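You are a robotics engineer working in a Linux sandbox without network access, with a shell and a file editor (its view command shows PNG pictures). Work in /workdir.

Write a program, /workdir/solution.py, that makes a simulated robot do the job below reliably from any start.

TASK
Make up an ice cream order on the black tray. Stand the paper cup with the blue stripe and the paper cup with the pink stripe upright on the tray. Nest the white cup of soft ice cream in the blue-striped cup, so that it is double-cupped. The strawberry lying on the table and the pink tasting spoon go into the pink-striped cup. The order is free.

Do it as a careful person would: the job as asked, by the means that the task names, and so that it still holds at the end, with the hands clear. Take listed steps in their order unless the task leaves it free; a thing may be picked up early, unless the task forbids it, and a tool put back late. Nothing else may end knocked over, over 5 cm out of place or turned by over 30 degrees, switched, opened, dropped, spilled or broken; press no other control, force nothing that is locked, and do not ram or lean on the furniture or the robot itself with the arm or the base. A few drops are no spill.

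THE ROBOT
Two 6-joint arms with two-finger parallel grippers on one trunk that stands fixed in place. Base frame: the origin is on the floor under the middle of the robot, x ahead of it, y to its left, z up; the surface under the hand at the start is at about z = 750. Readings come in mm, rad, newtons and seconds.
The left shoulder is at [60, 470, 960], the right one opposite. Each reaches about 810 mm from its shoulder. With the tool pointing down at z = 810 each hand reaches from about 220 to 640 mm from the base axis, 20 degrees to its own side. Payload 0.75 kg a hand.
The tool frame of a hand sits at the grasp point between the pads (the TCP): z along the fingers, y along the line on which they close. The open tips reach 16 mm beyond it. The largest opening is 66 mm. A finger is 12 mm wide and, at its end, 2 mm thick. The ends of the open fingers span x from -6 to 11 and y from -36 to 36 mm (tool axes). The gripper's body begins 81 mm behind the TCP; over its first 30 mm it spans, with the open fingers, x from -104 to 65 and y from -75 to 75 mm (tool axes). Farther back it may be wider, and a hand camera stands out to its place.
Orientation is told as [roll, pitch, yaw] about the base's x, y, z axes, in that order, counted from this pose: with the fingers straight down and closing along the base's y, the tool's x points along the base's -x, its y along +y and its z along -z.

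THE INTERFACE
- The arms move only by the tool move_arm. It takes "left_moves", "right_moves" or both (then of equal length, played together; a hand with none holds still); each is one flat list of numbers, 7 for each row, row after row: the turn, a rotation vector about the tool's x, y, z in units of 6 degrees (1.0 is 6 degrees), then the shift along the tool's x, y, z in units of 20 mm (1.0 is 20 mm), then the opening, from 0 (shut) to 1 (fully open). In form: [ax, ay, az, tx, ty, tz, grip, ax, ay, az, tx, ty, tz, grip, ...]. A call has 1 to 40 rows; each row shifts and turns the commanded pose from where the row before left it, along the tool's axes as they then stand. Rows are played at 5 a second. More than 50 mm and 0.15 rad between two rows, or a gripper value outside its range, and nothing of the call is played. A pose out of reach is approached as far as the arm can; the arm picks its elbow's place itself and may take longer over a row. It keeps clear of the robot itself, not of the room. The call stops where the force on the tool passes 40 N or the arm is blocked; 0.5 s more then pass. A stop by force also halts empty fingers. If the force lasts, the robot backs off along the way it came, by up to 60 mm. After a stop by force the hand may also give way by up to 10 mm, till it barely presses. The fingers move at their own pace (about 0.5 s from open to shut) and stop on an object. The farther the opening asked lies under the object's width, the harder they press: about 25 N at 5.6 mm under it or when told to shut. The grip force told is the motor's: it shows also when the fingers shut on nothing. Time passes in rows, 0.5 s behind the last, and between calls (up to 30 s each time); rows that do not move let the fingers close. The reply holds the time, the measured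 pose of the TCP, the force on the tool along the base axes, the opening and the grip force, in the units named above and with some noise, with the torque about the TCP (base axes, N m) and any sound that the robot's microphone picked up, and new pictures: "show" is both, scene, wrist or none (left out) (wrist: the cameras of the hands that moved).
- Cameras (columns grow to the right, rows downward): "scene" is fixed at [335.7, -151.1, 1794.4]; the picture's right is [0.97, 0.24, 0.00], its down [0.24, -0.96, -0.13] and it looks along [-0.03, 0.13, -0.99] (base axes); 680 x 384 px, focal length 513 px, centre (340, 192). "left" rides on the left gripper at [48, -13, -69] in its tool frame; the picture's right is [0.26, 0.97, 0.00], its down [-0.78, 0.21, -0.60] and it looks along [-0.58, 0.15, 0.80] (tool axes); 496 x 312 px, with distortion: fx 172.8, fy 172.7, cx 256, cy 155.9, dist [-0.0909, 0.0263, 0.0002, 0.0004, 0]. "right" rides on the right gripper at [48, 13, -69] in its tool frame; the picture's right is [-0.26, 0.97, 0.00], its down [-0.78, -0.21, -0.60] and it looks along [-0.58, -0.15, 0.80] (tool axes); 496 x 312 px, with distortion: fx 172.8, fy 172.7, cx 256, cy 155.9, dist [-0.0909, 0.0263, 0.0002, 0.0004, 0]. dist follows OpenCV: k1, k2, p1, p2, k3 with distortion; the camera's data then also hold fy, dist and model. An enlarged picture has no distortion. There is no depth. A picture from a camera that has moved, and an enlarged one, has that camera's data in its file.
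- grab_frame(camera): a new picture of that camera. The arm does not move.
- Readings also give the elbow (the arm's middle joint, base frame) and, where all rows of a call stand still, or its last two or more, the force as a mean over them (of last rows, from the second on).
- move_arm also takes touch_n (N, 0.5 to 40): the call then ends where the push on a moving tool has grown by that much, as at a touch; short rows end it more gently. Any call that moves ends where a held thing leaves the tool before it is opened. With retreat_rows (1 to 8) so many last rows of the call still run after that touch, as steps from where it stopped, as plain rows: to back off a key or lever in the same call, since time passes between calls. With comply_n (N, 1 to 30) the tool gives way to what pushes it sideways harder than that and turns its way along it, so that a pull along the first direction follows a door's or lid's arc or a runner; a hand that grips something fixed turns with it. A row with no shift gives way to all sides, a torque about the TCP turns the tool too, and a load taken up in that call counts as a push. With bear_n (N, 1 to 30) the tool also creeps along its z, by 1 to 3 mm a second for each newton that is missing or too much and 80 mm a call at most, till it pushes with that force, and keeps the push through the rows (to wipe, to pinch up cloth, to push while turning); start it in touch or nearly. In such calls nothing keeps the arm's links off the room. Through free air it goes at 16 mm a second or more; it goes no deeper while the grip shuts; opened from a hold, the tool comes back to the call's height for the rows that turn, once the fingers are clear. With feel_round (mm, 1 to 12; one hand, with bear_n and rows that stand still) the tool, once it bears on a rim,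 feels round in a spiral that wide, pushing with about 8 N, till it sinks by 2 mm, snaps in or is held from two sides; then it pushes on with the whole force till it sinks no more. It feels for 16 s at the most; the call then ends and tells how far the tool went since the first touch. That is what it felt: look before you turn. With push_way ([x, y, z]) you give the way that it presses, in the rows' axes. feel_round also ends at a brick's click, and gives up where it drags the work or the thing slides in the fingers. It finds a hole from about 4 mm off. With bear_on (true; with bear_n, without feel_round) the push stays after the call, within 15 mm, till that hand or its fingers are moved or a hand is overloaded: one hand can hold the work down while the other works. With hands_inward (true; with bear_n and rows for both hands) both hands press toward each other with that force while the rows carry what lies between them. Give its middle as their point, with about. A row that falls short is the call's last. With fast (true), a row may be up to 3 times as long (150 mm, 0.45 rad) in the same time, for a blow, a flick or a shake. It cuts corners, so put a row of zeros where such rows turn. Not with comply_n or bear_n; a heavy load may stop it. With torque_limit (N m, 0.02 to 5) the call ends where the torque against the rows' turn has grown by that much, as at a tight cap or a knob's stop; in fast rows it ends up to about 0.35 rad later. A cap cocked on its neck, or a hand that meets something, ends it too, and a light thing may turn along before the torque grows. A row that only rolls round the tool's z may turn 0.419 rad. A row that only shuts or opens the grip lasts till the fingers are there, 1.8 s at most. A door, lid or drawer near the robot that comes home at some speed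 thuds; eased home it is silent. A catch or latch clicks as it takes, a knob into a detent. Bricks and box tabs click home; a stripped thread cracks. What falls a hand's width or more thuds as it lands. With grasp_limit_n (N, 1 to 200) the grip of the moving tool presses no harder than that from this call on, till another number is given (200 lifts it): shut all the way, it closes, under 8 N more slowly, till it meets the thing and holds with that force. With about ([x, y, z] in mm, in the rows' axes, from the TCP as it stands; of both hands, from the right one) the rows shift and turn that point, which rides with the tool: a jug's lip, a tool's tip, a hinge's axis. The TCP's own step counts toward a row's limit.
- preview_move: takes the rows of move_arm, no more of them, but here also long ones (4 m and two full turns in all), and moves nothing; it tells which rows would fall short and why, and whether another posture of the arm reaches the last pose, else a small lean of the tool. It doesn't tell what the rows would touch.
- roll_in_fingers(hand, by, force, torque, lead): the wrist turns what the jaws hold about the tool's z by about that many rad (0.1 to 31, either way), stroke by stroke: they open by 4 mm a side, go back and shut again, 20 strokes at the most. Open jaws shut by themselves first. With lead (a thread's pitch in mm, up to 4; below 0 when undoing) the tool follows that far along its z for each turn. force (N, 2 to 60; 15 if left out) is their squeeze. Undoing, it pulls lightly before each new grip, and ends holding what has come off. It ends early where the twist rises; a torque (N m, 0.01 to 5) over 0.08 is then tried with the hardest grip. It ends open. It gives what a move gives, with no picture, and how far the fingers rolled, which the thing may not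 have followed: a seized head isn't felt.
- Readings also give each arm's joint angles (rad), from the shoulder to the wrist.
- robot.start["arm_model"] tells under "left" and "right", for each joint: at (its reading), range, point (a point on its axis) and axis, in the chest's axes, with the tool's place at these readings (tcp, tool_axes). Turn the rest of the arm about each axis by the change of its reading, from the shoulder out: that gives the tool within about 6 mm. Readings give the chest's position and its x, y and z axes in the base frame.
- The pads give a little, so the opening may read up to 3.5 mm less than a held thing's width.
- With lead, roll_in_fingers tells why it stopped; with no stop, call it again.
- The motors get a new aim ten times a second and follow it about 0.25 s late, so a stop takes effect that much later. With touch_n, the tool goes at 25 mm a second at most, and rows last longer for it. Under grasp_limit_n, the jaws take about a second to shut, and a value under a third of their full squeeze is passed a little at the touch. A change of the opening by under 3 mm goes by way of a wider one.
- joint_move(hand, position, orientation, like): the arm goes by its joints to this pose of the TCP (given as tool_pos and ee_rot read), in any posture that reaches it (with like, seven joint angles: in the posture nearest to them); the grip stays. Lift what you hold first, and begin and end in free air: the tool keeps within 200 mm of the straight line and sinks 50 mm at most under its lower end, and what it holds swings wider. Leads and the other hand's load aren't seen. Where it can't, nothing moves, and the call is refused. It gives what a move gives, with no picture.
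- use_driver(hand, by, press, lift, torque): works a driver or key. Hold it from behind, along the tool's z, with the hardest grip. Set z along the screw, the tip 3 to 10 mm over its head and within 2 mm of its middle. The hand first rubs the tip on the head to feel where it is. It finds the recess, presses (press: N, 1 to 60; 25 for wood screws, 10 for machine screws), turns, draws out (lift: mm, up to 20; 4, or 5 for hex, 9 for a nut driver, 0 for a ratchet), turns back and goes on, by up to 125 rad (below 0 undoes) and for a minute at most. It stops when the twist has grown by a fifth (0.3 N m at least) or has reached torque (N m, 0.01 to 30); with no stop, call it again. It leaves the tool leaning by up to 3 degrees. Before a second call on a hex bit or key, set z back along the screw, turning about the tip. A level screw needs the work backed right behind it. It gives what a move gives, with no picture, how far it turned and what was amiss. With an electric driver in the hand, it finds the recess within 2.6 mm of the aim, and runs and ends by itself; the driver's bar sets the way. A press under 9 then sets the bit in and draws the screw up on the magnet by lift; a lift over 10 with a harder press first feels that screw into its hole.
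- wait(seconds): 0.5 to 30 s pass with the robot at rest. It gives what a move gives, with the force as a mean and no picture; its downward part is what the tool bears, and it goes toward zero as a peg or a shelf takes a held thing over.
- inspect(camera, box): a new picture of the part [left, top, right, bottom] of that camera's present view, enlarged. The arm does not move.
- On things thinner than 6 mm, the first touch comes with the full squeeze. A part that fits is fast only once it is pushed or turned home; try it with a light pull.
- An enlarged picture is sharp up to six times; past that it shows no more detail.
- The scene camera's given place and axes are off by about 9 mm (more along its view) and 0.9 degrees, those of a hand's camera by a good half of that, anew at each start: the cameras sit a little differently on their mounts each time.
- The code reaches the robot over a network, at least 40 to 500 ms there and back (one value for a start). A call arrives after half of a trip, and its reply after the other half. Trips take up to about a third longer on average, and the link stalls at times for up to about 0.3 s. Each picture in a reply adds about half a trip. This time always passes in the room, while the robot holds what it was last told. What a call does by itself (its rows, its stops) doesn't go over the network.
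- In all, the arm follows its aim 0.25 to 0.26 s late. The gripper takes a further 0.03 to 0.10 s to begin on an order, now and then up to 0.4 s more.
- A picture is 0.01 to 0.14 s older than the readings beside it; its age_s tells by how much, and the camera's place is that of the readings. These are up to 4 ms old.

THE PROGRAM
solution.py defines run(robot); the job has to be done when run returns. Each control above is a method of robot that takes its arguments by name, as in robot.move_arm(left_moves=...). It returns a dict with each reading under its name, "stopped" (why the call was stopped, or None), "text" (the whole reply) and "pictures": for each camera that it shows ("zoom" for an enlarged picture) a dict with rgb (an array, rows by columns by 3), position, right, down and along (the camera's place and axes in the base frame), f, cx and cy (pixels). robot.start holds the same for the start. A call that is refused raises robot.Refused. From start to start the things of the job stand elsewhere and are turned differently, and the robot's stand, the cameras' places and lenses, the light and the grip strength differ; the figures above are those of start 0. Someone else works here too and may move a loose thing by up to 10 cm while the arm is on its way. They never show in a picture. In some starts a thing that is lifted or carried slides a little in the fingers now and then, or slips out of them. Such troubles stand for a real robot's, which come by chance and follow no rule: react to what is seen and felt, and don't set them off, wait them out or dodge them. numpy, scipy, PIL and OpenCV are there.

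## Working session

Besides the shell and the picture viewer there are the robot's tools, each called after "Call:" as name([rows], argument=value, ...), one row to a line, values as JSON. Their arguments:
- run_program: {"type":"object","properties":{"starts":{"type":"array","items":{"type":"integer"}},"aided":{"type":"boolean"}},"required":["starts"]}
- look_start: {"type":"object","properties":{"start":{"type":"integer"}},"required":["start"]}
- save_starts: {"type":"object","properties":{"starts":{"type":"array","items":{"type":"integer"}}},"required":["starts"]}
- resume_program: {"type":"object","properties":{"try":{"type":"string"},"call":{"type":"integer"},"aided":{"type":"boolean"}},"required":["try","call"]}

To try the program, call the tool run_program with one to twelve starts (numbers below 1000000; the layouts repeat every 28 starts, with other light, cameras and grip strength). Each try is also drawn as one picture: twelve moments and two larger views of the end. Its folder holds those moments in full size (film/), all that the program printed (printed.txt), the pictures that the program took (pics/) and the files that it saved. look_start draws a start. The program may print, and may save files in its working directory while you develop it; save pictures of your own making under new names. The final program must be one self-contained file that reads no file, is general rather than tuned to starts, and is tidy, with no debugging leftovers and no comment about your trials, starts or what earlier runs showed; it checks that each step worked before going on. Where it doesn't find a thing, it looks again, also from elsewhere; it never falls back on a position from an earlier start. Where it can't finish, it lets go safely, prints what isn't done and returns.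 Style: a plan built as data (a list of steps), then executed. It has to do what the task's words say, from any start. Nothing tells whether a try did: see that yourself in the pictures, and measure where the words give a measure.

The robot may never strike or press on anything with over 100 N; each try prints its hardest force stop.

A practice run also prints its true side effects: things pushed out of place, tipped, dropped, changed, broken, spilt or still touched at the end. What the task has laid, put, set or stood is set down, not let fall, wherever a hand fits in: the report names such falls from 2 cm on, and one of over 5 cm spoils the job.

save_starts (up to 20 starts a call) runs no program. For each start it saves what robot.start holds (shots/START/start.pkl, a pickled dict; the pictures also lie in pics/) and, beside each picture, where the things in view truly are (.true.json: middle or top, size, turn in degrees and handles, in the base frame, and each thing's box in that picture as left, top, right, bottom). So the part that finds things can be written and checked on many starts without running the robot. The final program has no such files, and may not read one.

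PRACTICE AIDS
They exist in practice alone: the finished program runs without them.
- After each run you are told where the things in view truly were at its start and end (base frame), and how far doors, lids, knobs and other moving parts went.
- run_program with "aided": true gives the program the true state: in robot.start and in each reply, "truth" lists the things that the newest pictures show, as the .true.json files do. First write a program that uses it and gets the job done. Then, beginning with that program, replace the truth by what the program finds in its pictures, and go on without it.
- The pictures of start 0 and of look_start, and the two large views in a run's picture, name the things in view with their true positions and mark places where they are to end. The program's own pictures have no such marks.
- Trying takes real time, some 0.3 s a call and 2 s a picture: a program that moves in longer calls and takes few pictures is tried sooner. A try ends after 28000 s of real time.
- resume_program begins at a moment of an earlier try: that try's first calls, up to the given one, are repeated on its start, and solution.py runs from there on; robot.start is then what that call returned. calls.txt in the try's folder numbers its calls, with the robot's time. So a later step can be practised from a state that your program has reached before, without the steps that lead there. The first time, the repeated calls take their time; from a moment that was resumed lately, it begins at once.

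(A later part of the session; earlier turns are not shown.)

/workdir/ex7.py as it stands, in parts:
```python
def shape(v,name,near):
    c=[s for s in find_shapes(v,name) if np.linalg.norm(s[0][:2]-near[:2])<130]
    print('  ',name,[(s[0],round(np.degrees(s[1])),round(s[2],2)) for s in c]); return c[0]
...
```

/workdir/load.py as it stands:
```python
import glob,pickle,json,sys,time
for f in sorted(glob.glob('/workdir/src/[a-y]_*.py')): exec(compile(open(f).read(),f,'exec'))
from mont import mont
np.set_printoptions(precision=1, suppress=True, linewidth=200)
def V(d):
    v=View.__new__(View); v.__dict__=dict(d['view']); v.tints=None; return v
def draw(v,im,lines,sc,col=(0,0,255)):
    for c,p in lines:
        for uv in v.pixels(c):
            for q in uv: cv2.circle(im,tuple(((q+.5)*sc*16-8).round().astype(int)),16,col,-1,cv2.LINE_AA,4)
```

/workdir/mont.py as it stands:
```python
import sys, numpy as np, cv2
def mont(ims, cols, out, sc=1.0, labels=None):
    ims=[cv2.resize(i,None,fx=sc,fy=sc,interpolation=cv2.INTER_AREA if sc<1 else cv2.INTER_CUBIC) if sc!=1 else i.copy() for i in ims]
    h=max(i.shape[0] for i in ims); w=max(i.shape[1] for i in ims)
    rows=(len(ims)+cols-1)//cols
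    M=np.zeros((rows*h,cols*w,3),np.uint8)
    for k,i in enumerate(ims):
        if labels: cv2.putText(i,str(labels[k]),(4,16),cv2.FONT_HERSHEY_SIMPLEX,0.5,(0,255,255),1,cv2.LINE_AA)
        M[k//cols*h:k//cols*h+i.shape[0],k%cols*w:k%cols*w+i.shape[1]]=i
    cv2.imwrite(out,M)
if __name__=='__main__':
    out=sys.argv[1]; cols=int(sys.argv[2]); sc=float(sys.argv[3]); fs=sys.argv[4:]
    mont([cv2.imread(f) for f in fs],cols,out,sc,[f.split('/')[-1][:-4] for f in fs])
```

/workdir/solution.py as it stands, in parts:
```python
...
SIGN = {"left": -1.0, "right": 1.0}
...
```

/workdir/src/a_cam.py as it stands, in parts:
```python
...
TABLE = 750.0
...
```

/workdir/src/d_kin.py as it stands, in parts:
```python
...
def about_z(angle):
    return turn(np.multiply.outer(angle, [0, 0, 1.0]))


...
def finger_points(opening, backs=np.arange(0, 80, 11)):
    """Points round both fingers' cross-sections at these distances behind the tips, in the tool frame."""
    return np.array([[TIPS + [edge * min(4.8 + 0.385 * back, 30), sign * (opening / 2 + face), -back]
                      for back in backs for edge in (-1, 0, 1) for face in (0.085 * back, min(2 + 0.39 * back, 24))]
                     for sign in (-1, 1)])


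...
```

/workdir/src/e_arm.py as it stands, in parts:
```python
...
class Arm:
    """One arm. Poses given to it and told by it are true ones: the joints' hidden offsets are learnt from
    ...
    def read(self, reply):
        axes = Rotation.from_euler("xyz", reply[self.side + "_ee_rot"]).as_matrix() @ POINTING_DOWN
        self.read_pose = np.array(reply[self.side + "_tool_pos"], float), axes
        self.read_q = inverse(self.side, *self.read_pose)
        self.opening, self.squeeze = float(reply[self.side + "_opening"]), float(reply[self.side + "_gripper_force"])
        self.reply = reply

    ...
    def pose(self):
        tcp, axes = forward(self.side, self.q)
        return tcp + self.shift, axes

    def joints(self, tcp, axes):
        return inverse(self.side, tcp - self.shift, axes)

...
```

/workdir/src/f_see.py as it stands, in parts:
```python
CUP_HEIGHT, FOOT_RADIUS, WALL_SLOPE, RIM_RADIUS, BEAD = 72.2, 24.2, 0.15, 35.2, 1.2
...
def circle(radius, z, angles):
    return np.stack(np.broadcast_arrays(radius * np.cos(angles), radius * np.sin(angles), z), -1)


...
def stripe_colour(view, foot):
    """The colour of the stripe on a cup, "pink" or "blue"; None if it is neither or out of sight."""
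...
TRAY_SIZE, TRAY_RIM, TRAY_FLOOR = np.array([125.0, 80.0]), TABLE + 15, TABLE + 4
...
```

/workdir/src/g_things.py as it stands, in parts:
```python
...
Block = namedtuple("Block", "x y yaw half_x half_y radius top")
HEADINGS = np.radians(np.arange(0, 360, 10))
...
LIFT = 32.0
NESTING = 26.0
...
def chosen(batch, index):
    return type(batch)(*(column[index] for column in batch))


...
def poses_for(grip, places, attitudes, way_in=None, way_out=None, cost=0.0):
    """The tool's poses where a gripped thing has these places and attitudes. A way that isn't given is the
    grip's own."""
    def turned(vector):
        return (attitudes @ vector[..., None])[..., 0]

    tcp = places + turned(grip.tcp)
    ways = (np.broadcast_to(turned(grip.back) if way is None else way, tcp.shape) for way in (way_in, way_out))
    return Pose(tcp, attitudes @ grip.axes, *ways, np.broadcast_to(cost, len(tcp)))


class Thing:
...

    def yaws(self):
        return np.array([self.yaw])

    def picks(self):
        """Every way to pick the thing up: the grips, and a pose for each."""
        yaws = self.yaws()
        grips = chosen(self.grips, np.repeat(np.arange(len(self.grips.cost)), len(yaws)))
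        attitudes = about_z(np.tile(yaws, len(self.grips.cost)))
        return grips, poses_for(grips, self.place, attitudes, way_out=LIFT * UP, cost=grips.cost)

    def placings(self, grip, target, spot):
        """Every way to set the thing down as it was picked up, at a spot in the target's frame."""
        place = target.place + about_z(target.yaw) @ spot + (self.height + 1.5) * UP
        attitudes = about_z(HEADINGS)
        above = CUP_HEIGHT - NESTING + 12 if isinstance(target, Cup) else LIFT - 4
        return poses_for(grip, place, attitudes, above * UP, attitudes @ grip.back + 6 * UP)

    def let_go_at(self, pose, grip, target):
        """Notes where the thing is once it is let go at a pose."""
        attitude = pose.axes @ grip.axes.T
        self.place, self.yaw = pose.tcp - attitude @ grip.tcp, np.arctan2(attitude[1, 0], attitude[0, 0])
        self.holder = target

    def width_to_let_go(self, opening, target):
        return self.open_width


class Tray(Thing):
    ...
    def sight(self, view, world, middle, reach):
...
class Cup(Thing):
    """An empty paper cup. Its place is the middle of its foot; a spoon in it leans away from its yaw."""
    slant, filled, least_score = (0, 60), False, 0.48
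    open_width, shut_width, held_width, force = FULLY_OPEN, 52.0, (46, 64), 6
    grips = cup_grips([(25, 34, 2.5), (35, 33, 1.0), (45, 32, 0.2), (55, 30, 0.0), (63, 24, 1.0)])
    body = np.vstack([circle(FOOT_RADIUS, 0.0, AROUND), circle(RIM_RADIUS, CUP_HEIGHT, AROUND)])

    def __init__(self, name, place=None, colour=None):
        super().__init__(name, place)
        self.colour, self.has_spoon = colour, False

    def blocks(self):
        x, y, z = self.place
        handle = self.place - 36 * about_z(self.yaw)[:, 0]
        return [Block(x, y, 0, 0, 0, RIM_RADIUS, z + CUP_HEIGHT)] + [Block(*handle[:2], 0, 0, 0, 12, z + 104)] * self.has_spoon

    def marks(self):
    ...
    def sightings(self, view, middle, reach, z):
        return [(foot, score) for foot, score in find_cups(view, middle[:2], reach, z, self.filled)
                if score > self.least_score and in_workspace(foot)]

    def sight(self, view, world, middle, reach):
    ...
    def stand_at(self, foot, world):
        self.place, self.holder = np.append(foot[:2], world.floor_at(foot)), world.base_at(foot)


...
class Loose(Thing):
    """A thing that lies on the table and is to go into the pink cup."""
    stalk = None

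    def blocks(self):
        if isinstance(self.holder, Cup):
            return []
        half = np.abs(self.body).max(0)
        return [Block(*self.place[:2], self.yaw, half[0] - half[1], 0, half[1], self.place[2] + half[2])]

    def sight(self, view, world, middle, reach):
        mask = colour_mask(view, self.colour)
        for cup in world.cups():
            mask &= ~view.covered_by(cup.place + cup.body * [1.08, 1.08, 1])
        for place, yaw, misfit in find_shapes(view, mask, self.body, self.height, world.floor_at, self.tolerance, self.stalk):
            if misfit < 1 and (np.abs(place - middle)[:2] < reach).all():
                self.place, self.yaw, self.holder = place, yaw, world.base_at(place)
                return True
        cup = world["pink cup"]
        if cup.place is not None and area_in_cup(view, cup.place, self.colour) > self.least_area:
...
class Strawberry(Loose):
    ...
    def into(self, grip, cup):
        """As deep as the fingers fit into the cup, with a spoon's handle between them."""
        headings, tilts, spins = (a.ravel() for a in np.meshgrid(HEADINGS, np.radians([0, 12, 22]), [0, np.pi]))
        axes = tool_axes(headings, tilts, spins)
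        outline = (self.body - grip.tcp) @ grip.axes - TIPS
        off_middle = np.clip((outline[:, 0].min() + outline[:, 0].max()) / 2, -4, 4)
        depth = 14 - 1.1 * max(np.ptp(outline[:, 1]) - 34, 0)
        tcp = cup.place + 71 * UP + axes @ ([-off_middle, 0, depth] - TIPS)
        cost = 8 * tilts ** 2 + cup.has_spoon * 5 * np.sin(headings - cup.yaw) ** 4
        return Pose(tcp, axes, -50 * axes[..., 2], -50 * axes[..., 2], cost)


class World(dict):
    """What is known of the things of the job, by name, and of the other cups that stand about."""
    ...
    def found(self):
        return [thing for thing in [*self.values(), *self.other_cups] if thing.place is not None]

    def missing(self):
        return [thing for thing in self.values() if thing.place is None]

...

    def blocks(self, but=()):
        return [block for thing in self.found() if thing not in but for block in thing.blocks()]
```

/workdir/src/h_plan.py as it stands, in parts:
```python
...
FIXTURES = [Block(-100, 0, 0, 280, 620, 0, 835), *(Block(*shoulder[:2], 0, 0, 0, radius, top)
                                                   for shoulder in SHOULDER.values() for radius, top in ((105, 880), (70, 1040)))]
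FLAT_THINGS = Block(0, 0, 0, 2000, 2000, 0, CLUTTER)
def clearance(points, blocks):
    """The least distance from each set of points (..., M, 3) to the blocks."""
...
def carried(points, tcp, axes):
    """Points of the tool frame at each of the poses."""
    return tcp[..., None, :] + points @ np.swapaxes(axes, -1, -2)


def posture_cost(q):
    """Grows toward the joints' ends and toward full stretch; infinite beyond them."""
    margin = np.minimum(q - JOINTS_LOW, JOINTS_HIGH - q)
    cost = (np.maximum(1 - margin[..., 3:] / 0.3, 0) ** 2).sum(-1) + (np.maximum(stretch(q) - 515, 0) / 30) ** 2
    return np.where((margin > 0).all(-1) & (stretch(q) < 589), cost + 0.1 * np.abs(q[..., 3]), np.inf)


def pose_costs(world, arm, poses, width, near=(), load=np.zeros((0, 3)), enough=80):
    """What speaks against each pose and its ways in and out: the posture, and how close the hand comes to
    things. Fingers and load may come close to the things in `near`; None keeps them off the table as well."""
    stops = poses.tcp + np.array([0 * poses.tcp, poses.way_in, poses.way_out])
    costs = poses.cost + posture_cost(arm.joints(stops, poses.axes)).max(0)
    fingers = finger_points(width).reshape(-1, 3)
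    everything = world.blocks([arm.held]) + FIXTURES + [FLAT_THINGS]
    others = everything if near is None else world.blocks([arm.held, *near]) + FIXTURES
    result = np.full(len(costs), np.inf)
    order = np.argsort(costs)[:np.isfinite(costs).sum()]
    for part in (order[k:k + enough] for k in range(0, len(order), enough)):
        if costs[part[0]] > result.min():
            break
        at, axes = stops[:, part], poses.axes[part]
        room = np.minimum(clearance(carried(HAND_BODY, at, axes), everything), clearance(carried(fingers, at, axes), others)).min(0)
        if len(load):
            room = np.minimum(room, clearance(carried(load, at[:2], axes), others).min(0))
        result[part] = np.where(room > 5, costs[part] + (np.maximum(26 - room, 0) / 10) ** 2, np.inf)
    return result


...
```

```bash
cd /workdir; python3 - <<'E'
import re
p='src/g_things.py'; s=open(p).read()

s=s.replace('''    def let_go_at(self, pose, grip, target):
        """Notes where the thing is once it is let go at a pose."""
        attitude = pose.axes @ grip.axes.T
        self.place, self.yaw = pose.tcp - attitude @ grip.tcp, np.arctan2(attitude[1, 0], attitude[0, 0])
        self.holder = target

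    def width_to_let_go''','''    def width_to_let_go''')

s=s.replace('''    def yaws(self):
        return np.array([self.yaw])

    def picks(self):
        """Every way to pick the thing up: the grips, and a pose for each."""
        yaws = self.yaws()
        grips = chosen(self.grips, np.repeat(np.arange(len(self.grips.cost)), len(yaws)))
        attitudes = about_z(np.tile(yaws, len(self.grips.cost)))
        return grips, poses_for(grips, self.place, attitudes, way_out=LIFT * UP, cost=grips.cost)

    def placings(self, grip, target, spot):
        """Every way to set the thing down as it was picked up, at a spot in the target's frame."""
        place = target.place + about_z(target.yaw) @ spot + (self.height + 1.5) * UP
        attitudes = about_z(HEADINGS)
        above = CUP_HEIGHT - NESTING + 12 if isinstance(target, Cup) else LIFT - 4
        return poses_for(grip, place, attitudes, above * UP, attitudes @ grip.back + 6 * UP)
''','''    def picks(self):
        """Every way to pick the thing up: the number of the grip, and the pose, of each."""
        return np.arange(len(self.grips.cost)), poses_for(self.grips, self.place, about_z(self.yaw), None, LIFT * UP, self.grips.cost)

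    def placings(self, grip, target, spot):
        """Every way to set the thing down as it was picked up, at a spot in the target's frame."""
        place = target.place + about_z(target.yaw) @ spot + (self.height + 1.5) * UP
        attitudes = about_z(HEADINGS)
        above = CUP_HEIGHT - NESTING + 12 if isinstance(target, Cup) else LIFT - 4
        return poses_for(grip, place, attitudes, above * UP, attitudes @ grip.back + 6 * UP)
''')

s=s.replace('''    """An empty paper cup. Its place is the middle of its foot; a spoon in it leans away from its yaw."""''',
'''    """An empty paper cup; its place is the middle of its foot."""''')
s=s.replace('''        self.colour, self.has_spoon = colour, False

    def blocks(self):
        x, y, z = self.place
        handle = self.place - 36 * about_z(self.yaw)[:, 0]
        return [Block(x, y, 0, 0, 0, RIM_RADIUS, z + CUP_HEIGHT)] + [Block(*handle[:2], 0, 0, 0, 12, z + 104)] * self.has_spoon
''','''        self.colour, self.spoon_yaw = colour, None

    def blocks(self):
        x, y, z = self.place
        blocks = [Block(x, y, 0, 0, 0, RIM_RADIUS, z + CUP_HEIGHT)]
        if self.spoon_yaw is not None:
            blocks.append(Block(*(self.place - circle(36, 0, self.spoon_yaw))[:2], 0, 0, 0, 12, z + 104))
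        return blocks
''')
s=s.replace('''    def yaws(self):
        return HEADINGS
''','''    def picks(self):
        numbers, headings = (a.ravel() for a in np.meshgrid(np.arange(len(self.grips.cost)), HEADINGS))
        grips = chosen(self.grips, numbers)
        return numbers, poses_for(grips, self.place, about_z(headings), None, LIFT * UP, grips.cost)
''')
s=s.replace('''                if all(np.linalg.norm((foot - other)[:2]) > 55 for other in others) \\
                        and stripe_colour(view, foot) in (None, self.colour):
                    self.stand_at(foot, world)
                    return True
''','''                colour = stripe_colour(view, foot) or self.colour
                if all(np.linalg.norm((foot - other)[:2]) > 55 for other in others) and self.colour in (None, colour):
                    self.stand_at(foot, world)
                    self.colour = colour
                    return True
''')
s=s.replace('''
    def let_go_at(self, pose, grip, target):
        super().let_go_at(pose, grip, target)
        if isinstance(target, Cup):
            target.yaw, target.has_spoon = self.yaw, True
''','')
s=s.replace('''        cost = 8 * tilts ** 2 + cup.has_spoon * 5 * np.sin(headings - cup.yaw) ** 4
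''','''        cost = 8 * tilts ** 2 + (0 if cup.spoon_yaw is None else 5 * np.sin(headings - cup.spoon_yaw) ** 4)
''')
s=s.replace('''    stalk = None

    def blocks(self):''','''    stalk = None

    @property
    def slant(self):
        return (0, 25) if isinstance(self.holder, Cup) else (0, 50)

    def marks(self):
        return self.holder.marks() if isinstance(self.holder, Cup) else super().marks()

    def blocks(self):''')
s=s.replace('''    def blocks(self, but=()):
        return [block for thing in self.found() if thing not in but for block in thing.blocks()]
''','''    def blocks(self, but=()):
        """The obstacles, without those things and what is in them."""
        cups = [thing for thing in but if isinstance(thing, Cup)]
        return [block for thing in self.found() if thing not in but and thing.holder not in cups for block in thing.blocks()]

    def note_move(self, thing, target, grip, pick, placing):
        """Notes where a thing and what is in it are after it was carried from one pose to another."""
        before, after = pick.axes @ grip.axes.T, placing.axes @ grip.axes.T
        place, yaw = placing.tcp - after @ grip.tcp, np.arctan2(after[1, 0], after[0, 0])
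        for content in self.found():
            if content.holder is thing:
                content.place = content.place + place - thing.place
        if isinstance(thing, Cup) and thing.spoon_yaw is not None:
            thing.spoon_yaw += yaw - np.arctan2(before[1, 0], before[0, 0])
        if isinstance(thing, Spoon) and isinstance(target, Cup):
            target.spoon_yaw = yaw
        thing.place, thing.yaw, thing.holder = place, yaw, target

    def take_in(self, view):
        """Searches a whole picture for all that isn't found yet."""
        middle, reach = np.array([520.0, 0, TABLE]), 620
        if self["tray"].place is None:
            self["tray"].sight(view, self, middle, reach)
        if self["white cup"].place is None:
            self["white cup"].sight(view, self, middle, reach)
        for foot, _ in Cup("cup").sightings(view, middle, reach, TABLE):
            if all(np.linalg.norm((foot - cup.place)[:2]) > 55 for cup in self.cups()):
                self.other_cups.append(Cup("cup", colour=stripe_colour(view, foot)))
                self.other_cups[-1].stand_at(foot, self)
        self.name_cups()
        for thing in self.missing():
            if isinstance(thing, Loose):
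                thing.sight(view, self, middle, reach)

    def name_cups(self):
        for cup in [cup for cup in self.other_cups if cup.colour]:
            named = self[cup.colour + " cup"]
            if named.place is None:
                named.stand_at(cup.place, self)
                self.other_cups.remove(cup)
''')
s=s.replace('''    tcp = places + turned(grip.tcp)
''','''    tcp = places + turned(grip.tcp)
''')
open(p,'w').write(s)

p='src/h_plan.py'; s=open(p).read()
s=s[:s.index('def pose_costs')]+'''def pose_costs(world, arm, poses, width, moving=None, near=None, load=np.zeros((0, 3))):
    """What speaks against each pose and its ways in and out: the posture, and how close the hand comes to
    things. Fingers and load may come close to the things in `near`, and then to the table as well. Poses
    that can't be the best are left infinite."""
    stops = poses.tcp + np.array([0 * poses.tcp, poses.way_in, poses.way_out])
    costs = poses.cost + posture_cost(arm.joints(stops, poses.axes)).max(0)
    fingers = finger_points(width).reshape(-1, 3)
    everything = world.blocks([moving]) + FIXTURES + [FLAT_THINGS]
    others = everything if near is None else world.blocks([moving, *near]) + FIXTURES
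    result = np.full(len(costs), np.inf)
    order = np.argsort(costs)[:np.isfinite(costs).sum()]
    for part in (order[k:k + 12] for k in range(0, len(order), 12)):
        if costs[part[0]] > result.min():
            break
        at, axes = stops[:, part], poses.axes[part]
        room = np.minimum(clearance(carried(HAND_BODY, at, axes), everything), clearance(carried(fingers, at, axes), others)).min(0)
        if len(load):
            room = np.minimum(room, clearance(carried(load, at[:2], axes), others).min(0))
        result[part] = np.where(room > 5, costs[part] + (np.maximum(26 - room, 0) / 10) ** 2, np.inf)
    return result


def from_here(arm, poses, weight):
    """The poses, each dearer by how far the joints have to turn to get there."""
    turning = np.abs(arm.joints(poses.tcp, poses.axes) - arm.q).max(-1)
    return poses._replace(cost=poses.cost + weight * np.nan_to_num(turning))


# A step of the plan: that arm moves the thing to a spot in the target's frame.
Step = namedtuple("Step", "side thing target spot")
Choice = namedtuple("Choice", "cost pose grip placing", defaults=(None, None, None))


def best_placing(world, arm, step, grip, weight=0.0):
    thing, target = world[step.thing], world[step.target]
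    poses = from_here(arm, thing.placings(grip, target, step.spot), weight)
    load = (thing.body - grip.tcp) @ grip.axes
    costs = pose_costs(world, arm, poses, thing.open_width, thing, [target, target.holder], load)
    return Choice(costs.min(), chosen(poses, costs.argmin()))


def best_pick(world, arm, step, weight=0.0):
    """The cheapest way to pick a thing up from which the step can be finished."""
    thing = world[step.thing]
    numbers, poses = thing.picks()
    poses = from_here(arm, poses, weight)
    least = poses.cost + posture_cost(arm.joints(poses.tcp, poses.axes))
    best = Choice(np.inf)
    for number in list(dict.fromkeys(numbers[np.argsort(least)[:np.isfinite(least).sum()]]))[:40]:
        options, grip = chosen(poses, numbers == number), chosen(thing.grips, number)
        if least[numbers == number].min() + 0.5 > best.cost:
            break
        costs = pose_costs(world, arm, options, thing.open_width, None, [thing, thing.holder])
        if costs.min() < best.cost:
            placing = best_placing(world, arm, step, grip)
            if costs.min() + placing.cost < best.cost:
                best = Choice(costs.min() + placing.cost, chosen(options, costs.argmin()), grip, placing.pose)
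            elif isinstance(thing, Strawberry) and placing.cost == np.inf:
                break
    return best
'''
open(p,'w').write(s)
E
cat >> src/h_plan.py <<'E'


JOBS = {"spoon": "pink cup", "strawberry": "pink cup", "pink cup": "tray", "blue cup": "tray", "white cup": "blue cup"}
ORDERS = [order for pink in (["spoon", "strawberry", "pink cup"], ["spoon", "pink cup", "strawberry"],
                             ["pink cup", "spoon", "strawberry"])
          for order in (pink + ["blue cup", "white cup"], ["blue cup", "white cup"] + pink)]
TRAY_SPOTS = [np.array([along, across, 0.0]) for along in (-65, 65) for across in (0, -20, 20)]
HANDOVER_SPOTS = [np.array([x, y, 0.0]) for x in (380, 300, 460) for y in (0, -90, 90)]
UNDONE = 1000.0


def jobs_left(world):
    return [name for name, target in JOBS.items() if world[name].place is None or world[name].holder is not world[target]]


def after(world, step, choice):
    world = copy.deepcopy(world)
    world.note_move(world[step.thing], world[step.target], choice.grip, choice.pose, choice.placing)
    return world


def plan_job(world, arms, name, spots, handover=True):
    """The cheapest steps that do one job: their cost, the steps and the world after them. Where no arm can
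    do it alone, one puts the thing on the table for the other."""
    if world[name].place is None or world[JOBS[name]].place is None:
        return UNDONE, [], world
    spot = spots.get(name, NESTING * UP)
    steps = [Step(side, name, JOBS[name], spot) for side in arms]
    choice, step = min(((best_pick(world, arms[step.side], step), step) for step in steps), key=lambda pair: pair[0].cost)
    if choice.cost < UNDONE:
        return choice.cost, [step], after(world, step, choice)
    for step in [Step(side, name, "table", spot) for spot in HANDOVER_SPOTS for side in arms] * handover:
        choice = best_pick(world, arms[step.side], step)
        if choice.cost < 8:
            cost, steps, result = plan_job(after(world, step, choice), arms, name, spots, False)
            if steps:
                return cost + choice.cost + 8, [step] + steps, result
    return UNDONE, [], world


def tray_arrangements(world, arms):
    """Pairs of spots on the tray for the two cups, those that the arms reach most easily first."""
    def cost(name, spot):
        cup, tray = world[name], world["tray"]
        if tray.place is None or cup.place is None or cup.holder is tray:
            return 0
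        reach = {}
        for thing in (cup, world["white cup"]) if name == "blue cup" else (cup,):
            poses = thing.placings(chosen(thing.grips, -2), tray, spot)
            reach[thing] = min(posture_cost(arm.joints(poses.tcp, poses.axes)).min() + 3 * (SIGN[side] * thing.place[1] > 0)
                               for side, arm in arms.items()) if thing.place is not None else 0
        return min(sum(reach.values()), UNDONE) + abs(spot[1]) / 40

    pairs = [{"pink cup": pink, "blue cup": blue} for pink in TRAY_SPOTS for blue in TRAY_SPOTS if pink[0] != blue[0]]
    return sorted(pairs, key=lambda spots: sum(cost(name, spot) for name, spot in spots.items()))


def build_plan(world, arms, jobs):
    """The list of steps that does as many of the jobs as can be done, in the easiest order."""
    plans = []
    for spots in tray_arrangements(world, arms)[:6]:
        known = {(): (0.0, [], world)}
        for rank, order in enumerate(ORDERS):
            order = tuple(name for name in order if name in jobs)
            for k, name in enumerate(order):
                if order[:k + 1] not in known:
                    cost, steps, state = known[order[:k]]
                    more, further, state = plan_job(state, arms, name, spots)
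                    known[order[:k + 1]] = cost + more, steps + further, state
            plans.append((known[order][0] + 0.5 * rank, known[order][1]))
            if plans[-1][0] < 2 * len(jobs):
                return plans[-1][1]
        if min(cost for cost, _ in plans) < 4 * len(jobs):
            break
    return min(plans, key=lambda plan: plan[0])[1]
E
cat > mock.py <<'E'
from load import *
NAMES={'blue striped paper cup':'blue cup','pink striped paper cup':'pink cup','small white ice cream cup':'white cup','strawberry':'strawberry','serving tray':'tray'}
def layout(i):
    T=[]
    for c in ('scene','left','right'):
        T+=json.load(open(f'shots/{i}/pics/000_{c}.true.json'))['things']
    return T
def true_world(T):
    w=World()
    for t in T:
        c=np.array(t['centre'],float); yaw=np.radians(t['yaw'])
        if t['name']=='serving tray': w['tray'].place=np.append(c[:2],TRAY_FLOOR); w['tray'].yaw=yaw+np.pi/2
    for t in T:
        c=np.array(t['centre'],float); yaw=np.radians(t['yaw']); n=NAMES.get(t['name'])
        if n in ('blue cup','pink cup','white cup'): w[n].stand_at(c,w)
        elif n=='strawberry': w[n].place,w[n].yaw,w[n].holder=np.append(c[:2],765),yaw,w['table']
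        elif t['name']=='tasting spoon' and c[1]<300: w['spoon'].place,w['spoon'].yaw,w['spoon'].holder=np.append(c[:2],753),yaw,w['table']
    return w
class Rb:
    def __init__(s,i): s.start=pickle.load(open(f'shots/{i}/start.pkl','rb'))
if __name__=='__main__':
    for i in map(int,sys.argv[1:]) if sys.argv[1:] else range(28):
        w=true_world(layout(i)); r=Rb(i); arms={s:Arm(r,s) for s in SIGN}
        t=time.time(); plan=build_plan(w,arms,jobs_left(w)); t=time.time()-t
        out=[]
        for st in plan:
            c=best_pick(w,arms[st.side],st); out.append(f"{st.side[0]}:{st.thing[:5]}>{st.target[:4]}{st.spot[:2].astype(int).tolist() if st.target in ('tray','table') else ''} {c.cost:.1f}"); w=after(w,st,c)
        print(i,f'{t:.1f}s',[m.name for m in w.missing()],jobs_left(w),' | '.join(out),flush=True)
E
time python3 mock.py
```

```text
Traceback (most recent call last):
  File "/workdir/mock.py", line 24, in <module>
    t=time.time(); plan=build_plan(w,arms,jobs_left(w)); t=time.time()-t
                        ~~~~~~~~~~^^^^^^^^^^^^^^^^^^^^^
  File "/workdir/src/h_plan.py", line 158, in build_plan
    more, further, state = plan_job(state, arms, name, spots)
                           ~~~~~~~~^^^^^^^^^^^^^^^^^^^^^^^^^^
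  File "/workdir/src/h_plan.py", line 119, in plan_job
    choice, step = min(((best_pick(world, arms[step.side], step), step) for step in steps), key=lambda pair: pair[0].cost)
                   ~~~^^^^^^^^^^^^^^^^^^^^^^^^^^^^^^^^^^^^^^^^^^^^^^^^^^^^^^^^^^^^^^^^^^^^^^^^^^^^^^^^^^^^^^^^^^^^^^^^^^^^
  File "/workdir/src/h_plan.py", line 119, in <genexpr>
    choice, step = min(((best_pick(world, arms[step.side], step), step) for step in steps), key=lambda pair: pair[0].cost)
                         ~~~~~~~~~^^^^^^^^^^^^^^^^^^^^^^^^^^^^^^
  File "/workdir/src/h_plan.py", line 83, in best_pick
    costs = pose_costs(world, arm, options, thing.open_width, None, [thing, thing.holder])
  File "/workdir/src/h_plan.py", line 36, in pose_costs
    costs = poses.cost + posture_cost(arm.joints(stops, poses.axes)).max(0)
                                      ~~~~~~~~~~^^^^^^^^^^^^^^^^^^^
  File "/workdir/src/e_arm.py", line 45, in joints
    return inverse(self.side, tcp - self.shift, axes)
  File "/workdir/src/d_kin.py", line 43, in inverse
    m = np.swapaxes(about_z(heading) @ about_y(fore), -1, -2) @ axes
                    ~~~~~~~^^^^^^^^^
  File "/workdir/src/d_kin.py", line 11, in about_z
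    return turn(np.multiply.outer(angle, [0, 0, 1.0]))
  File "/workdir/src/a_cam.py", line 14, in turn
    return Rotation.from_rotvec(rotvec).as_matrix()
           ~~~~~~~~~~~~~~~~~~~~^^^^^^^^
  File "scipy/spatial/transform/_rotation.pyx", line 1280, in scipy.spatial.transform._rotation.Rotation.from_rotvec
ValueError: Expected `rot_vec` to have shape (3,) or (N, 3), got (3, 1, 3)

real	0m1.908s
user	0m1.429s
sys	0m0.210s
```

```bash
cd /workdir; python3 - <<'E'
p='src/a_cam.py'; s=open(p).read()
s=s.replace('''    return Rotation.from_rotvec(rotvec).as_matrix()
''','''    return Rotation.from_rotvec(np.reshape(rotvec, (-1, 3))).as_matrix().reshape(np.shape(rotvec) + (3,))
''')
open(p,'w').write(s)
E
time python3 mock.py
```

```text
0 0.7s [] [] l:spoon>pink 1.4 | l:straw>pink 0.0 | r:pink >tray[-65, 0] 1.1 | r:blue >tray[65, 0] 0.3 | r:white>blue 0.2
1 15.2s [] [] l:spoon>pink 3.3 | l:straw>pink 2.6 | l:pink >tabl[380, 0] 0.3 | r:pink >tray[-65, 20] 3.3 | r:blue >tray[65, 0] 1.1 | r:white>blue 0.2
2 0.7s [] [] l:spoon>pink 3.7 | l:straw>pink 2.3 | l:pink >tray[-65, 0] 0.9 | l:blue >tray[65, 0] 0.3 | r:white>blue 0.2
3 0.7s [] [] l:spoon>pink 1.8 | l:straw>pink 4.8 | l:pink >tray[65, 0] 0.3 | r:blue >tray[-65, 0] 0.2 | r:white>blue 0.7
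4 34.0s [] ['spoon'] l:straw>pink 4.2 | l:pink >tray[65, 20] 0.3 | r:blue >tray[-65, 0] 0.2 | r:white>blue 0.4
5 0.8s [] [] l:spoon>pink 0.1 | l:straw>pink 2.2 | l:pink >tray[-65, 0] 0.3 | r:blue >tray[65, 0] 3.2 | r:white>blue 0.2
6 30.9s [] ['spoon'] l:straw>pink 1.8 | l:pink >tray[65, 20] 0.2 | r:blue >tray[-65, 20] 0.3 | r:white>blue 0.2
7 15.0s [] [] l:spoon>pink 0.1 | l:straw>pink 6.2 | l:pink >tabl[380, 0] 0.3 | r:pink >tray[65, -20] 3.9 | r:blue >tray[-65, 0] 0.3 | r:white>blue 0.2
8 0.5s [] [] l:spoon>pink 1.6 | l:straw>pink 1.3 | l:pink >tray[65, 0] 0.8 | r:blue >tray[-65, 0] 0.3 | r:white>blue 0.2
9 67.2s [] ['strawberry'] r:blue >tray[-65, 0] 0.3 | r:white>blue 0.2 | l:spoon>pink 2.3 | l:pink >tabl[380, 0] 0.3 | r:pink >tray[65, -20] 2.9
10 0.7s [] [] l:spoon>pink 1.4 | l:straw>pink 0.4 | l:pink >tray[-65, 20] 1.0 | r:blue >tray[65, 0] 2.4 | r:white>blue 1.1
11 33.6s [] ['spoon'] l:straw>pink 6.5 | l:pink >tray[-65, -20] 0.3 | r:blue >tray[65, 0] 2.0 | r:white>blue 0.2
12 0.6s [] [] r:spoon>pink 1.4 | l:straw>pink 0.4 | l:pink >tray[-65, 0] 0.3 | r:blue >tray[65, 0] 0.4 | r:white>blue 0.2
13 0.6s [] [] l:spoon>pink 0.8 | l:straw>pink 0.0 | l:pink >tray[65, 0] 0.3 | r:blue >tray[-65, 0] 0.5 | r:white>blue 0.2
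14 0.5s [] [] l:spoon>pink 2.6 | l:straw>pink 1.1 | l:pink >tray[65, 20] 2.6 | r:blue >tray[-65, 0] 0.3 | r:white>blue 0.2
15 0.5s [] [] l:spoon>pink 0.1 | l:straw>pink 5.9 | r:pink >tray[-65, 0] 3.2 | r:blue >tray[65, 0] 0.3 | r:white>blue 0.2
16 0.4s [] [] l:spoon>pink 0.3 | l:straw>pink 2.3 | l:pink >tray[65, 0] 0.6 | r:blue >tray[-65, 0] 0.3 | r:white>blue 0.2
17 5.5s [] [] r:blue >tray[65, -20] 2.6 | r:white>blue 2.3 | l:spoon>pink 5.3 | l:straw>pink 0.2 | l:pink >tray[-65, 0] 0.6
18 1.8s [] [] r:blue >tray[-65, 0] 0.4 | r:white>blue 0.4 | l:spoon>pink 2.5 | l:straw>pink 2.3 | l:pink >tray[65, -20] 1.3
19 10.9s [] [] l:spoon>pink 3.2 | r:pink >tray[-65, -20] 1.2 | r:straw>pink 5.8 | r:blue >tray[65, 0] 0.7 | r:white>blue 0.2
20 106.7s [] ['spoon'] l:straw>pink 0.3 | r:pink >tray[65, -20] 3.6 | r:blue >tray[-65, 0] 0.3 | r:white>blue 0.2
21 0.4s [] [] r:spoon>pink 4.8 | l:straw>pink 0.4 | l:pink >tray[65, 0] 0.3 | r:blue >tray[-65, 0] 0.5 | r:white>blue 0.2
22 0.7s [] [] l:spoon>pink 2.9 | l:straw>pink 2.6 | l:pink >tray[65, 20] 2.7 | l:blue >tray[-65, 0] 0.3 | l:white>blue 0.3
23 68.1s [] ['spoon'] l:straw>pink 0.2 | l:pink >tray[65, -20] 0.9 | l:blue >tray[-65, -20] 0.3 | l:white>blue 0.5
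24 46.4s [] ['spoon'] l:straw>pink 0.0 | l:pink >tray[65, 20] 0.3 | r:blue >tray[-65, 0] 0.3 | r:white>blue 0.6
25 0.5s [] [] l:spoon>pink 0.4 | l:straw>pink 2.0 | l:pink >tray[65, 0] 0.4 | r:blue >tray[-65, 0] 0.5 | r:white>blue 0.2
26 0.4s [] [] l:spoon>pink 0.5 | l:straw>pink 1.6 | l:pink >tray[65, 20] 1.2 | r:blue >tray[-65, 0] 0.3 | r:white>blue 0.2
27 0.5s [] [] l:spoon>pink 1.1 | l:straw>pink 0.6 | l:pink >tray[65, 0] 0.3 | r:blue >tray[-65, 20] 1.9 | r:white>blue 0.5
real	7m37.242s
user	7m34.945s
sys	0m0.202s
```

```bash
cd /workdir; cat > t.py <<'E'
from mock import *
for i in (4,6,11,20,23,24,9,17,21):
    w=true_world(layout(i)); r=Rb(i); arms={s:Arm(r,s) for s in SIGN}
    th=w['spoon' if i!=9 else 'strawberry']
    print(i,th.place,np.degrees(th.yaw).round(),[(c.name,c.place[:2]-th.place[:2]) for c in w.cups() if np.linalg.norm(c.place-th.place)<220])
    if i==9: continue
    for s,a in arms.items():
        n,p=th.picks()
        pc=posture_cost(a.joints(p.tcp,p.axes))
        ev=w.blocks()+[FLAT_THINGS]
        stops = p.tcp + np.array([0 * p.tcp, p.way_in, p.way_out])
        print('  ',s,'post',pc,'body',clearance(carried(HAND_BODY,stops,p.axes),ev).min(0),'fix',clearance(carried(HAND_BODY,stops,p.axes),FIXTURES).min(0),'fing',clearance(carried(finger_points(30).reshape(-1,3),stops,p.axes),w.blocks([th])+FIXTURES).min(0))
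        print('       place',np.array([best_placing(w,a,Step(s,'spoon','pink cup',0),chosen(th.grips,k)).cost for k in n]))
E
python3 t.py
```

```text
4 [245. -27. 753.] -73.0 [('pink cup', array([154., 157.])), ('blue cup', array([ -21., -127.]))]
   left post [0.  inf 0.  inf 0.6 1.6 inf inf] body [43.  51.6 58.  67.2 38.3 46.4 21.4 20. ] fix [1.9 1.9 0.  0.  0.  0.  0.  0. ] fing [9.9 9.9 5.4 5.4 0.  0.  0.  0. ]
       place [0.6 0.1 0.1 0.1 0.1 0.1 0.1 0.1]
   right post [0.  0.  0.6 0.9 4.4 5.  inf inf] body [43.  51.6 58.  67.2 38.3 46.4 21.4 20. ] fix [1.9 1.9 0.  0.  0.  0.  0.  0. ] fing [9.9 9.9 5.4 5.4 0.  0.  0.  0. ]
       place [2.1 1.1 2.1 2.3 inf inf inf inf]
6 [275. 138. 753.] -69.0 [('blue cup', array([  24., -130.]))]
   left post [0.  0.8 0.2 0.4 inf inf 1.  0.4] body [45.1 59.7 58.  67.2 38.3 46.4 21.4 20. ] fix [1.9 1.9 0.  0.  0.  0.  0.  0. ] fing [36.7 36.7 31.2 31.2 21.7 21.7 14.6 14.6]
       place [0.5 0.1 0.1 0.1 0.  0.  0.  0. ]
   right post [inf inf inf inf inf inf inf inf] body [45.1 59.7 58.  67.2 38.3 46.4 21.4 20. ] fix [1.9 1.9 0.  0.  0.  0.  0.  0. ] fing [36.7 36.7 31.2 31.2 21.7 21.7 14.6 14.6]
       place [inf inf inf inf inf inf inf inf]
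11 [262.  92. 753.] 72.0 [('blue cup', array([   4., -168.]))]
   left post [0.  0.  0.  0.  0.  0.1 1.2 1.4] body [ 34.7  42.7  18.2  17.7   1.4  -3.7  -4.5 -11.8] fix [1.9 1.9 0.  0.  0.  0.  0.  0. ] fing [26.1 26.1 21.3 21.3 13.1 13.1  7.   7. ]
       place [0.6 0.2 0.1 0.1 0.1 0.1 0.  0. ]
   right post [3.2 inf 0.1 inf 0.  inf inf inf] body [ 34.7  42.7  18.2  17.7   1.4  -3.7  -4.5 -11.8] fix [1.9 1.9 0.  0.  0.  0.  0.  0. ] fing [26.1 26.1 21.3 21.3 13.1 13.1  7.   7. ]
       place [inf inf inf inf inf inf inf inf]
20 [259. 127. 753.] -55.0 [('pink cup', array([119., -54.])), ('blue cup', array([ -19., -149.]))]
   left post [0.  inf 0.3 inf inf inf inf 1.3] body [43.6 53.  58.  67.2 38.3 46.4 21.4 20. ] fix [1.9 1.9 0.  0.  0.  0.  0.  0. ] fing [12.1 12.1  3.3  3.3  0.   0.   0.   0. ]
       place [0.6 0.2 0.1 0.1 0.1 0.1 0.1 0.1]
   right post [inf inf inf inf inf inf inf inf] body [43.6 53.  58.  67.2 38.3 46.4 21.4 20. ] fix [1.9 1.9 0.  0.  0.  0.  0.  0. ] fing [12.1 12.1  3.3  3.3  0.   0.   0.   0. ]
       place [0.6 0.2 0.1 0.1 0.5 0.5 3.4 3.3]
23 [261. 256. 753.] 82.0 [('blue cup', array([  65., -182.]))]
   left post [0.  0.  0.  0.  0.1 0.  0.2 0. ] body [63.5 50.  49.2 26.6 26.9 20.6  7.6 14.1] fix [1.9 1.9 0.  0.  0.  0.  0.  0. ] fing [33.9 33.9 31.8 31.8 28.  28.  25.3 25.3]
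       place [0.6 0.1 0.1 0.1 0.1 0.1 0.  0. ]
   right post [inf inf inf inf inf inf inf inf] body [63.5 50.  49.2 26.6 26.9 20.6  7.6 14.1] fix [1.9 1.9 0.  0.  0.  0.  0.  0. ] fing [33.9 33.9 31.8 31.8 28.  28.  25.3 25.3]
       place [inf inf inf inf inf inf inf inf]
24 [207.   0. 753.] 107.0 [('blue cup', array([  16., -211.]))]
   left post [inf 0.1 inf 3.5 inf inf inf inf] body [ 72.9  51.4  58.   19.3  32.7  -8.4  15.1 -19.7] fix [1.9 0.  0.  0.  0.  0.  0.  0. ] fing [0.  0.  0.  0.  0.  0.  2.3 2.3]
       place [0.5 0.1 0.1 0.1 0.  0.  0.  0. ]
   right post [0.  0.  0.  0.  0.1 0.1 0.1 0.1] body [ 72.9  51.4  58.   19.3  32.7  -8.4  15.1 -19.7] fix [1.9 0.  0.  0.  0.  0.  0.  0. ] fing [0.  0.  0.  0.  0.  0.  2.3 2.3]
       place [inf inf inf inf inf inf inf inf]
9 [631. 189. 765.] -119.0 [('pink cup', array([-110.,   20.]))]
17 [279.  30. 753.] 29.0 [('blue cup', array([ -12., -124.])), ('white cup', array([ 102., -108.]))]
   left post [0.  0.  0.  0.  0.  0.  0.1 0.1] body [14.7 14.7  5.6  7.   1.9  1.6 -1.  -3.5] fix [0.8 5.9 0.  0.  0.  0.  0.  0. ] fing [26.7 26.7 13.3 13.3  0.   0.   0.   0. ]
       place [0.5 0.1 0.1 0.1 0.  0.  0.  0. ]
   right post [0.1 0.  0.  0.  0.1 0.1 0.1 0.1] body [14.7 14.7  5.6  7.   1.9  1.6 -1.  -3.5] fix [0.8 5.9 0.  0.  0.  0.  0.  0. ] fing [26.7 26.7 13.3 13.3  0.   0.   0.   0. ]
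       place [inf inf inf inf inf inf inf inf]
21 [349. -69. 753.] 92.0 [('blue cup', array([-82., -99.])), ('white cup', array([ -45., -206.]))]
   left post [inf inf inf inf inf inf inf inf] body [ 14.7  14.7   5.6   7.   -8.2  -7.2 -15.8 -18. ] fix [91.  90.8 92.  91.9 92.9 93.  93.3 93.5] fing [18.3 18.3 15.2 15.2 11.5 11.5 11.3 11.3]
       place [0.5 0.1 0.1 0.1 0.  0.  0.  0. ]
   right post [0.  0.  0.  0.  0.1 0.1 0.1 0.1] body [ 14.7  14.7   5.6   7.   -8.2  -7.2 -15.8 -18. ] fix [91.  90.8 92.  91.9 92.9 93.  93.3 93.5] fing [18.3 18.3 15.2 15.2 11.5 11.5 11.3 11.3]
       place [3.4 2.4 3.8 4.1 inf inf inf inf]
```

```bash
cd /workdir; ls shots/24/pics; python3 mont.py t.png 2 1.3 shots/24/pics/000_scene.png shots/4/pics/000_scene.png shots/24/pics/000_left.png shots/24/pics/000_right.png; python3 - <<'E'
import pickle,numpy as np
for i in (24,4):
    s=pickle.load(open(f'shots/{i}/start.pkl','rb')); print(s['pictures']['scene']['position'], s['chest position'], s['left_tool_pos'], s['right_tool_pos'])
for i in range(28):
    s=pickle.load(open(f'shots/{i}/start.pkl','rb')); print(i,np.round(s['pictures']['scene']['position']), s['chest position'])
E
```

```text
000_left.json
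000_left.png
000_left.true.json
000_right.json
000_right.png
000_right.true.json
000_scene.json
000_scene.png
000_scene.true.json
[ 320.1  286.6 1717.6] [0.2, 0.1, 959.8] [326.8, 137.1, 1041.3] [309.9, -171.6, 1089.5]
[-136.6 -220.5 2033.2] [0.1, 0.2, 960.0] [347.4, 68.7, 1031.5] [314.0, -164.4, 1058.3]
0 [ 336. -151. 1794.] [-0.0, 0.0, 960.0]
1 [ 647.   92. 1758.] [0.1, -0.0, 959.9]
2 [ 695.  196. 2076.] [-0.0, 0.1, 960.1]
3 [ 552.   61. 1689.] [-0.0, -0.1, 960.0]
4 [-137. -220. 2033.] [0.1, 0.2, 960.0]
5 [ 647.  -52. 1721.] [0.0, 0.0, 960.0]
6 [ 613.  209. 1694.] [-0.0, 0.2, 960.0]
7 [ 629.  138. 1811.] [-0.1, -0.0, 959.9]
8 [ 700. -154. 2075.] [-0.0, 0.1, 960.1]
9 [ 715.  -36. 1788.] [-0.0, -0.1, 959.9]
10 [ 484.  130. 2110.] [0.0, -0.1, 960.0]
11 [  63.  164. 2074.] [0.1, -0.0, 960.1]
12 [ 287. -139. 1760.] [-0.1, -0.1, 960.1]
13 [ 324. -239. 2156.] [-0.1, 0.0, 960.0]
14 [ 360.  -64. 1821.] [0.0, 0.0, 960.1]
15 [ 624. -106. 1802.] [0.2, 0.1, 960.0]
16 [ 517. -216. 1810.] [0.1, 0.2, 959.9]
17 [ 636.  233. 2159.] [-0.1, -0.0, 960.2]
18 [ 735. -132. 2085.] [0.1, 0.0, 959.9]
19 [ 626. -250. 1701.] [0.0, -0.0, 960.0]
20 [ 438.  -30. 1832.] [-0.1, 0.0, 959.9]
21 [  70. -239. 1751.] [-0.1, 0.0, 959.9]
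22 [ 327.  -84. 1786.] [-0.0, -0.1, 960.0]
23 [ 539.   -4. 1790.] [0.0, 0.1, 960.0]
24 [ 320.  287. 1718.] [0.2, 0.1, 959.8]
25 [ 353.  -99. 1784.] [-0.0, -0.0, 960.0]
26 [ 592.  -28. 1772.] [0.0, -0.1, 960.1]
27 [ 101.  -33. 1763.] [-0.0, -0.0, 960.0]
```

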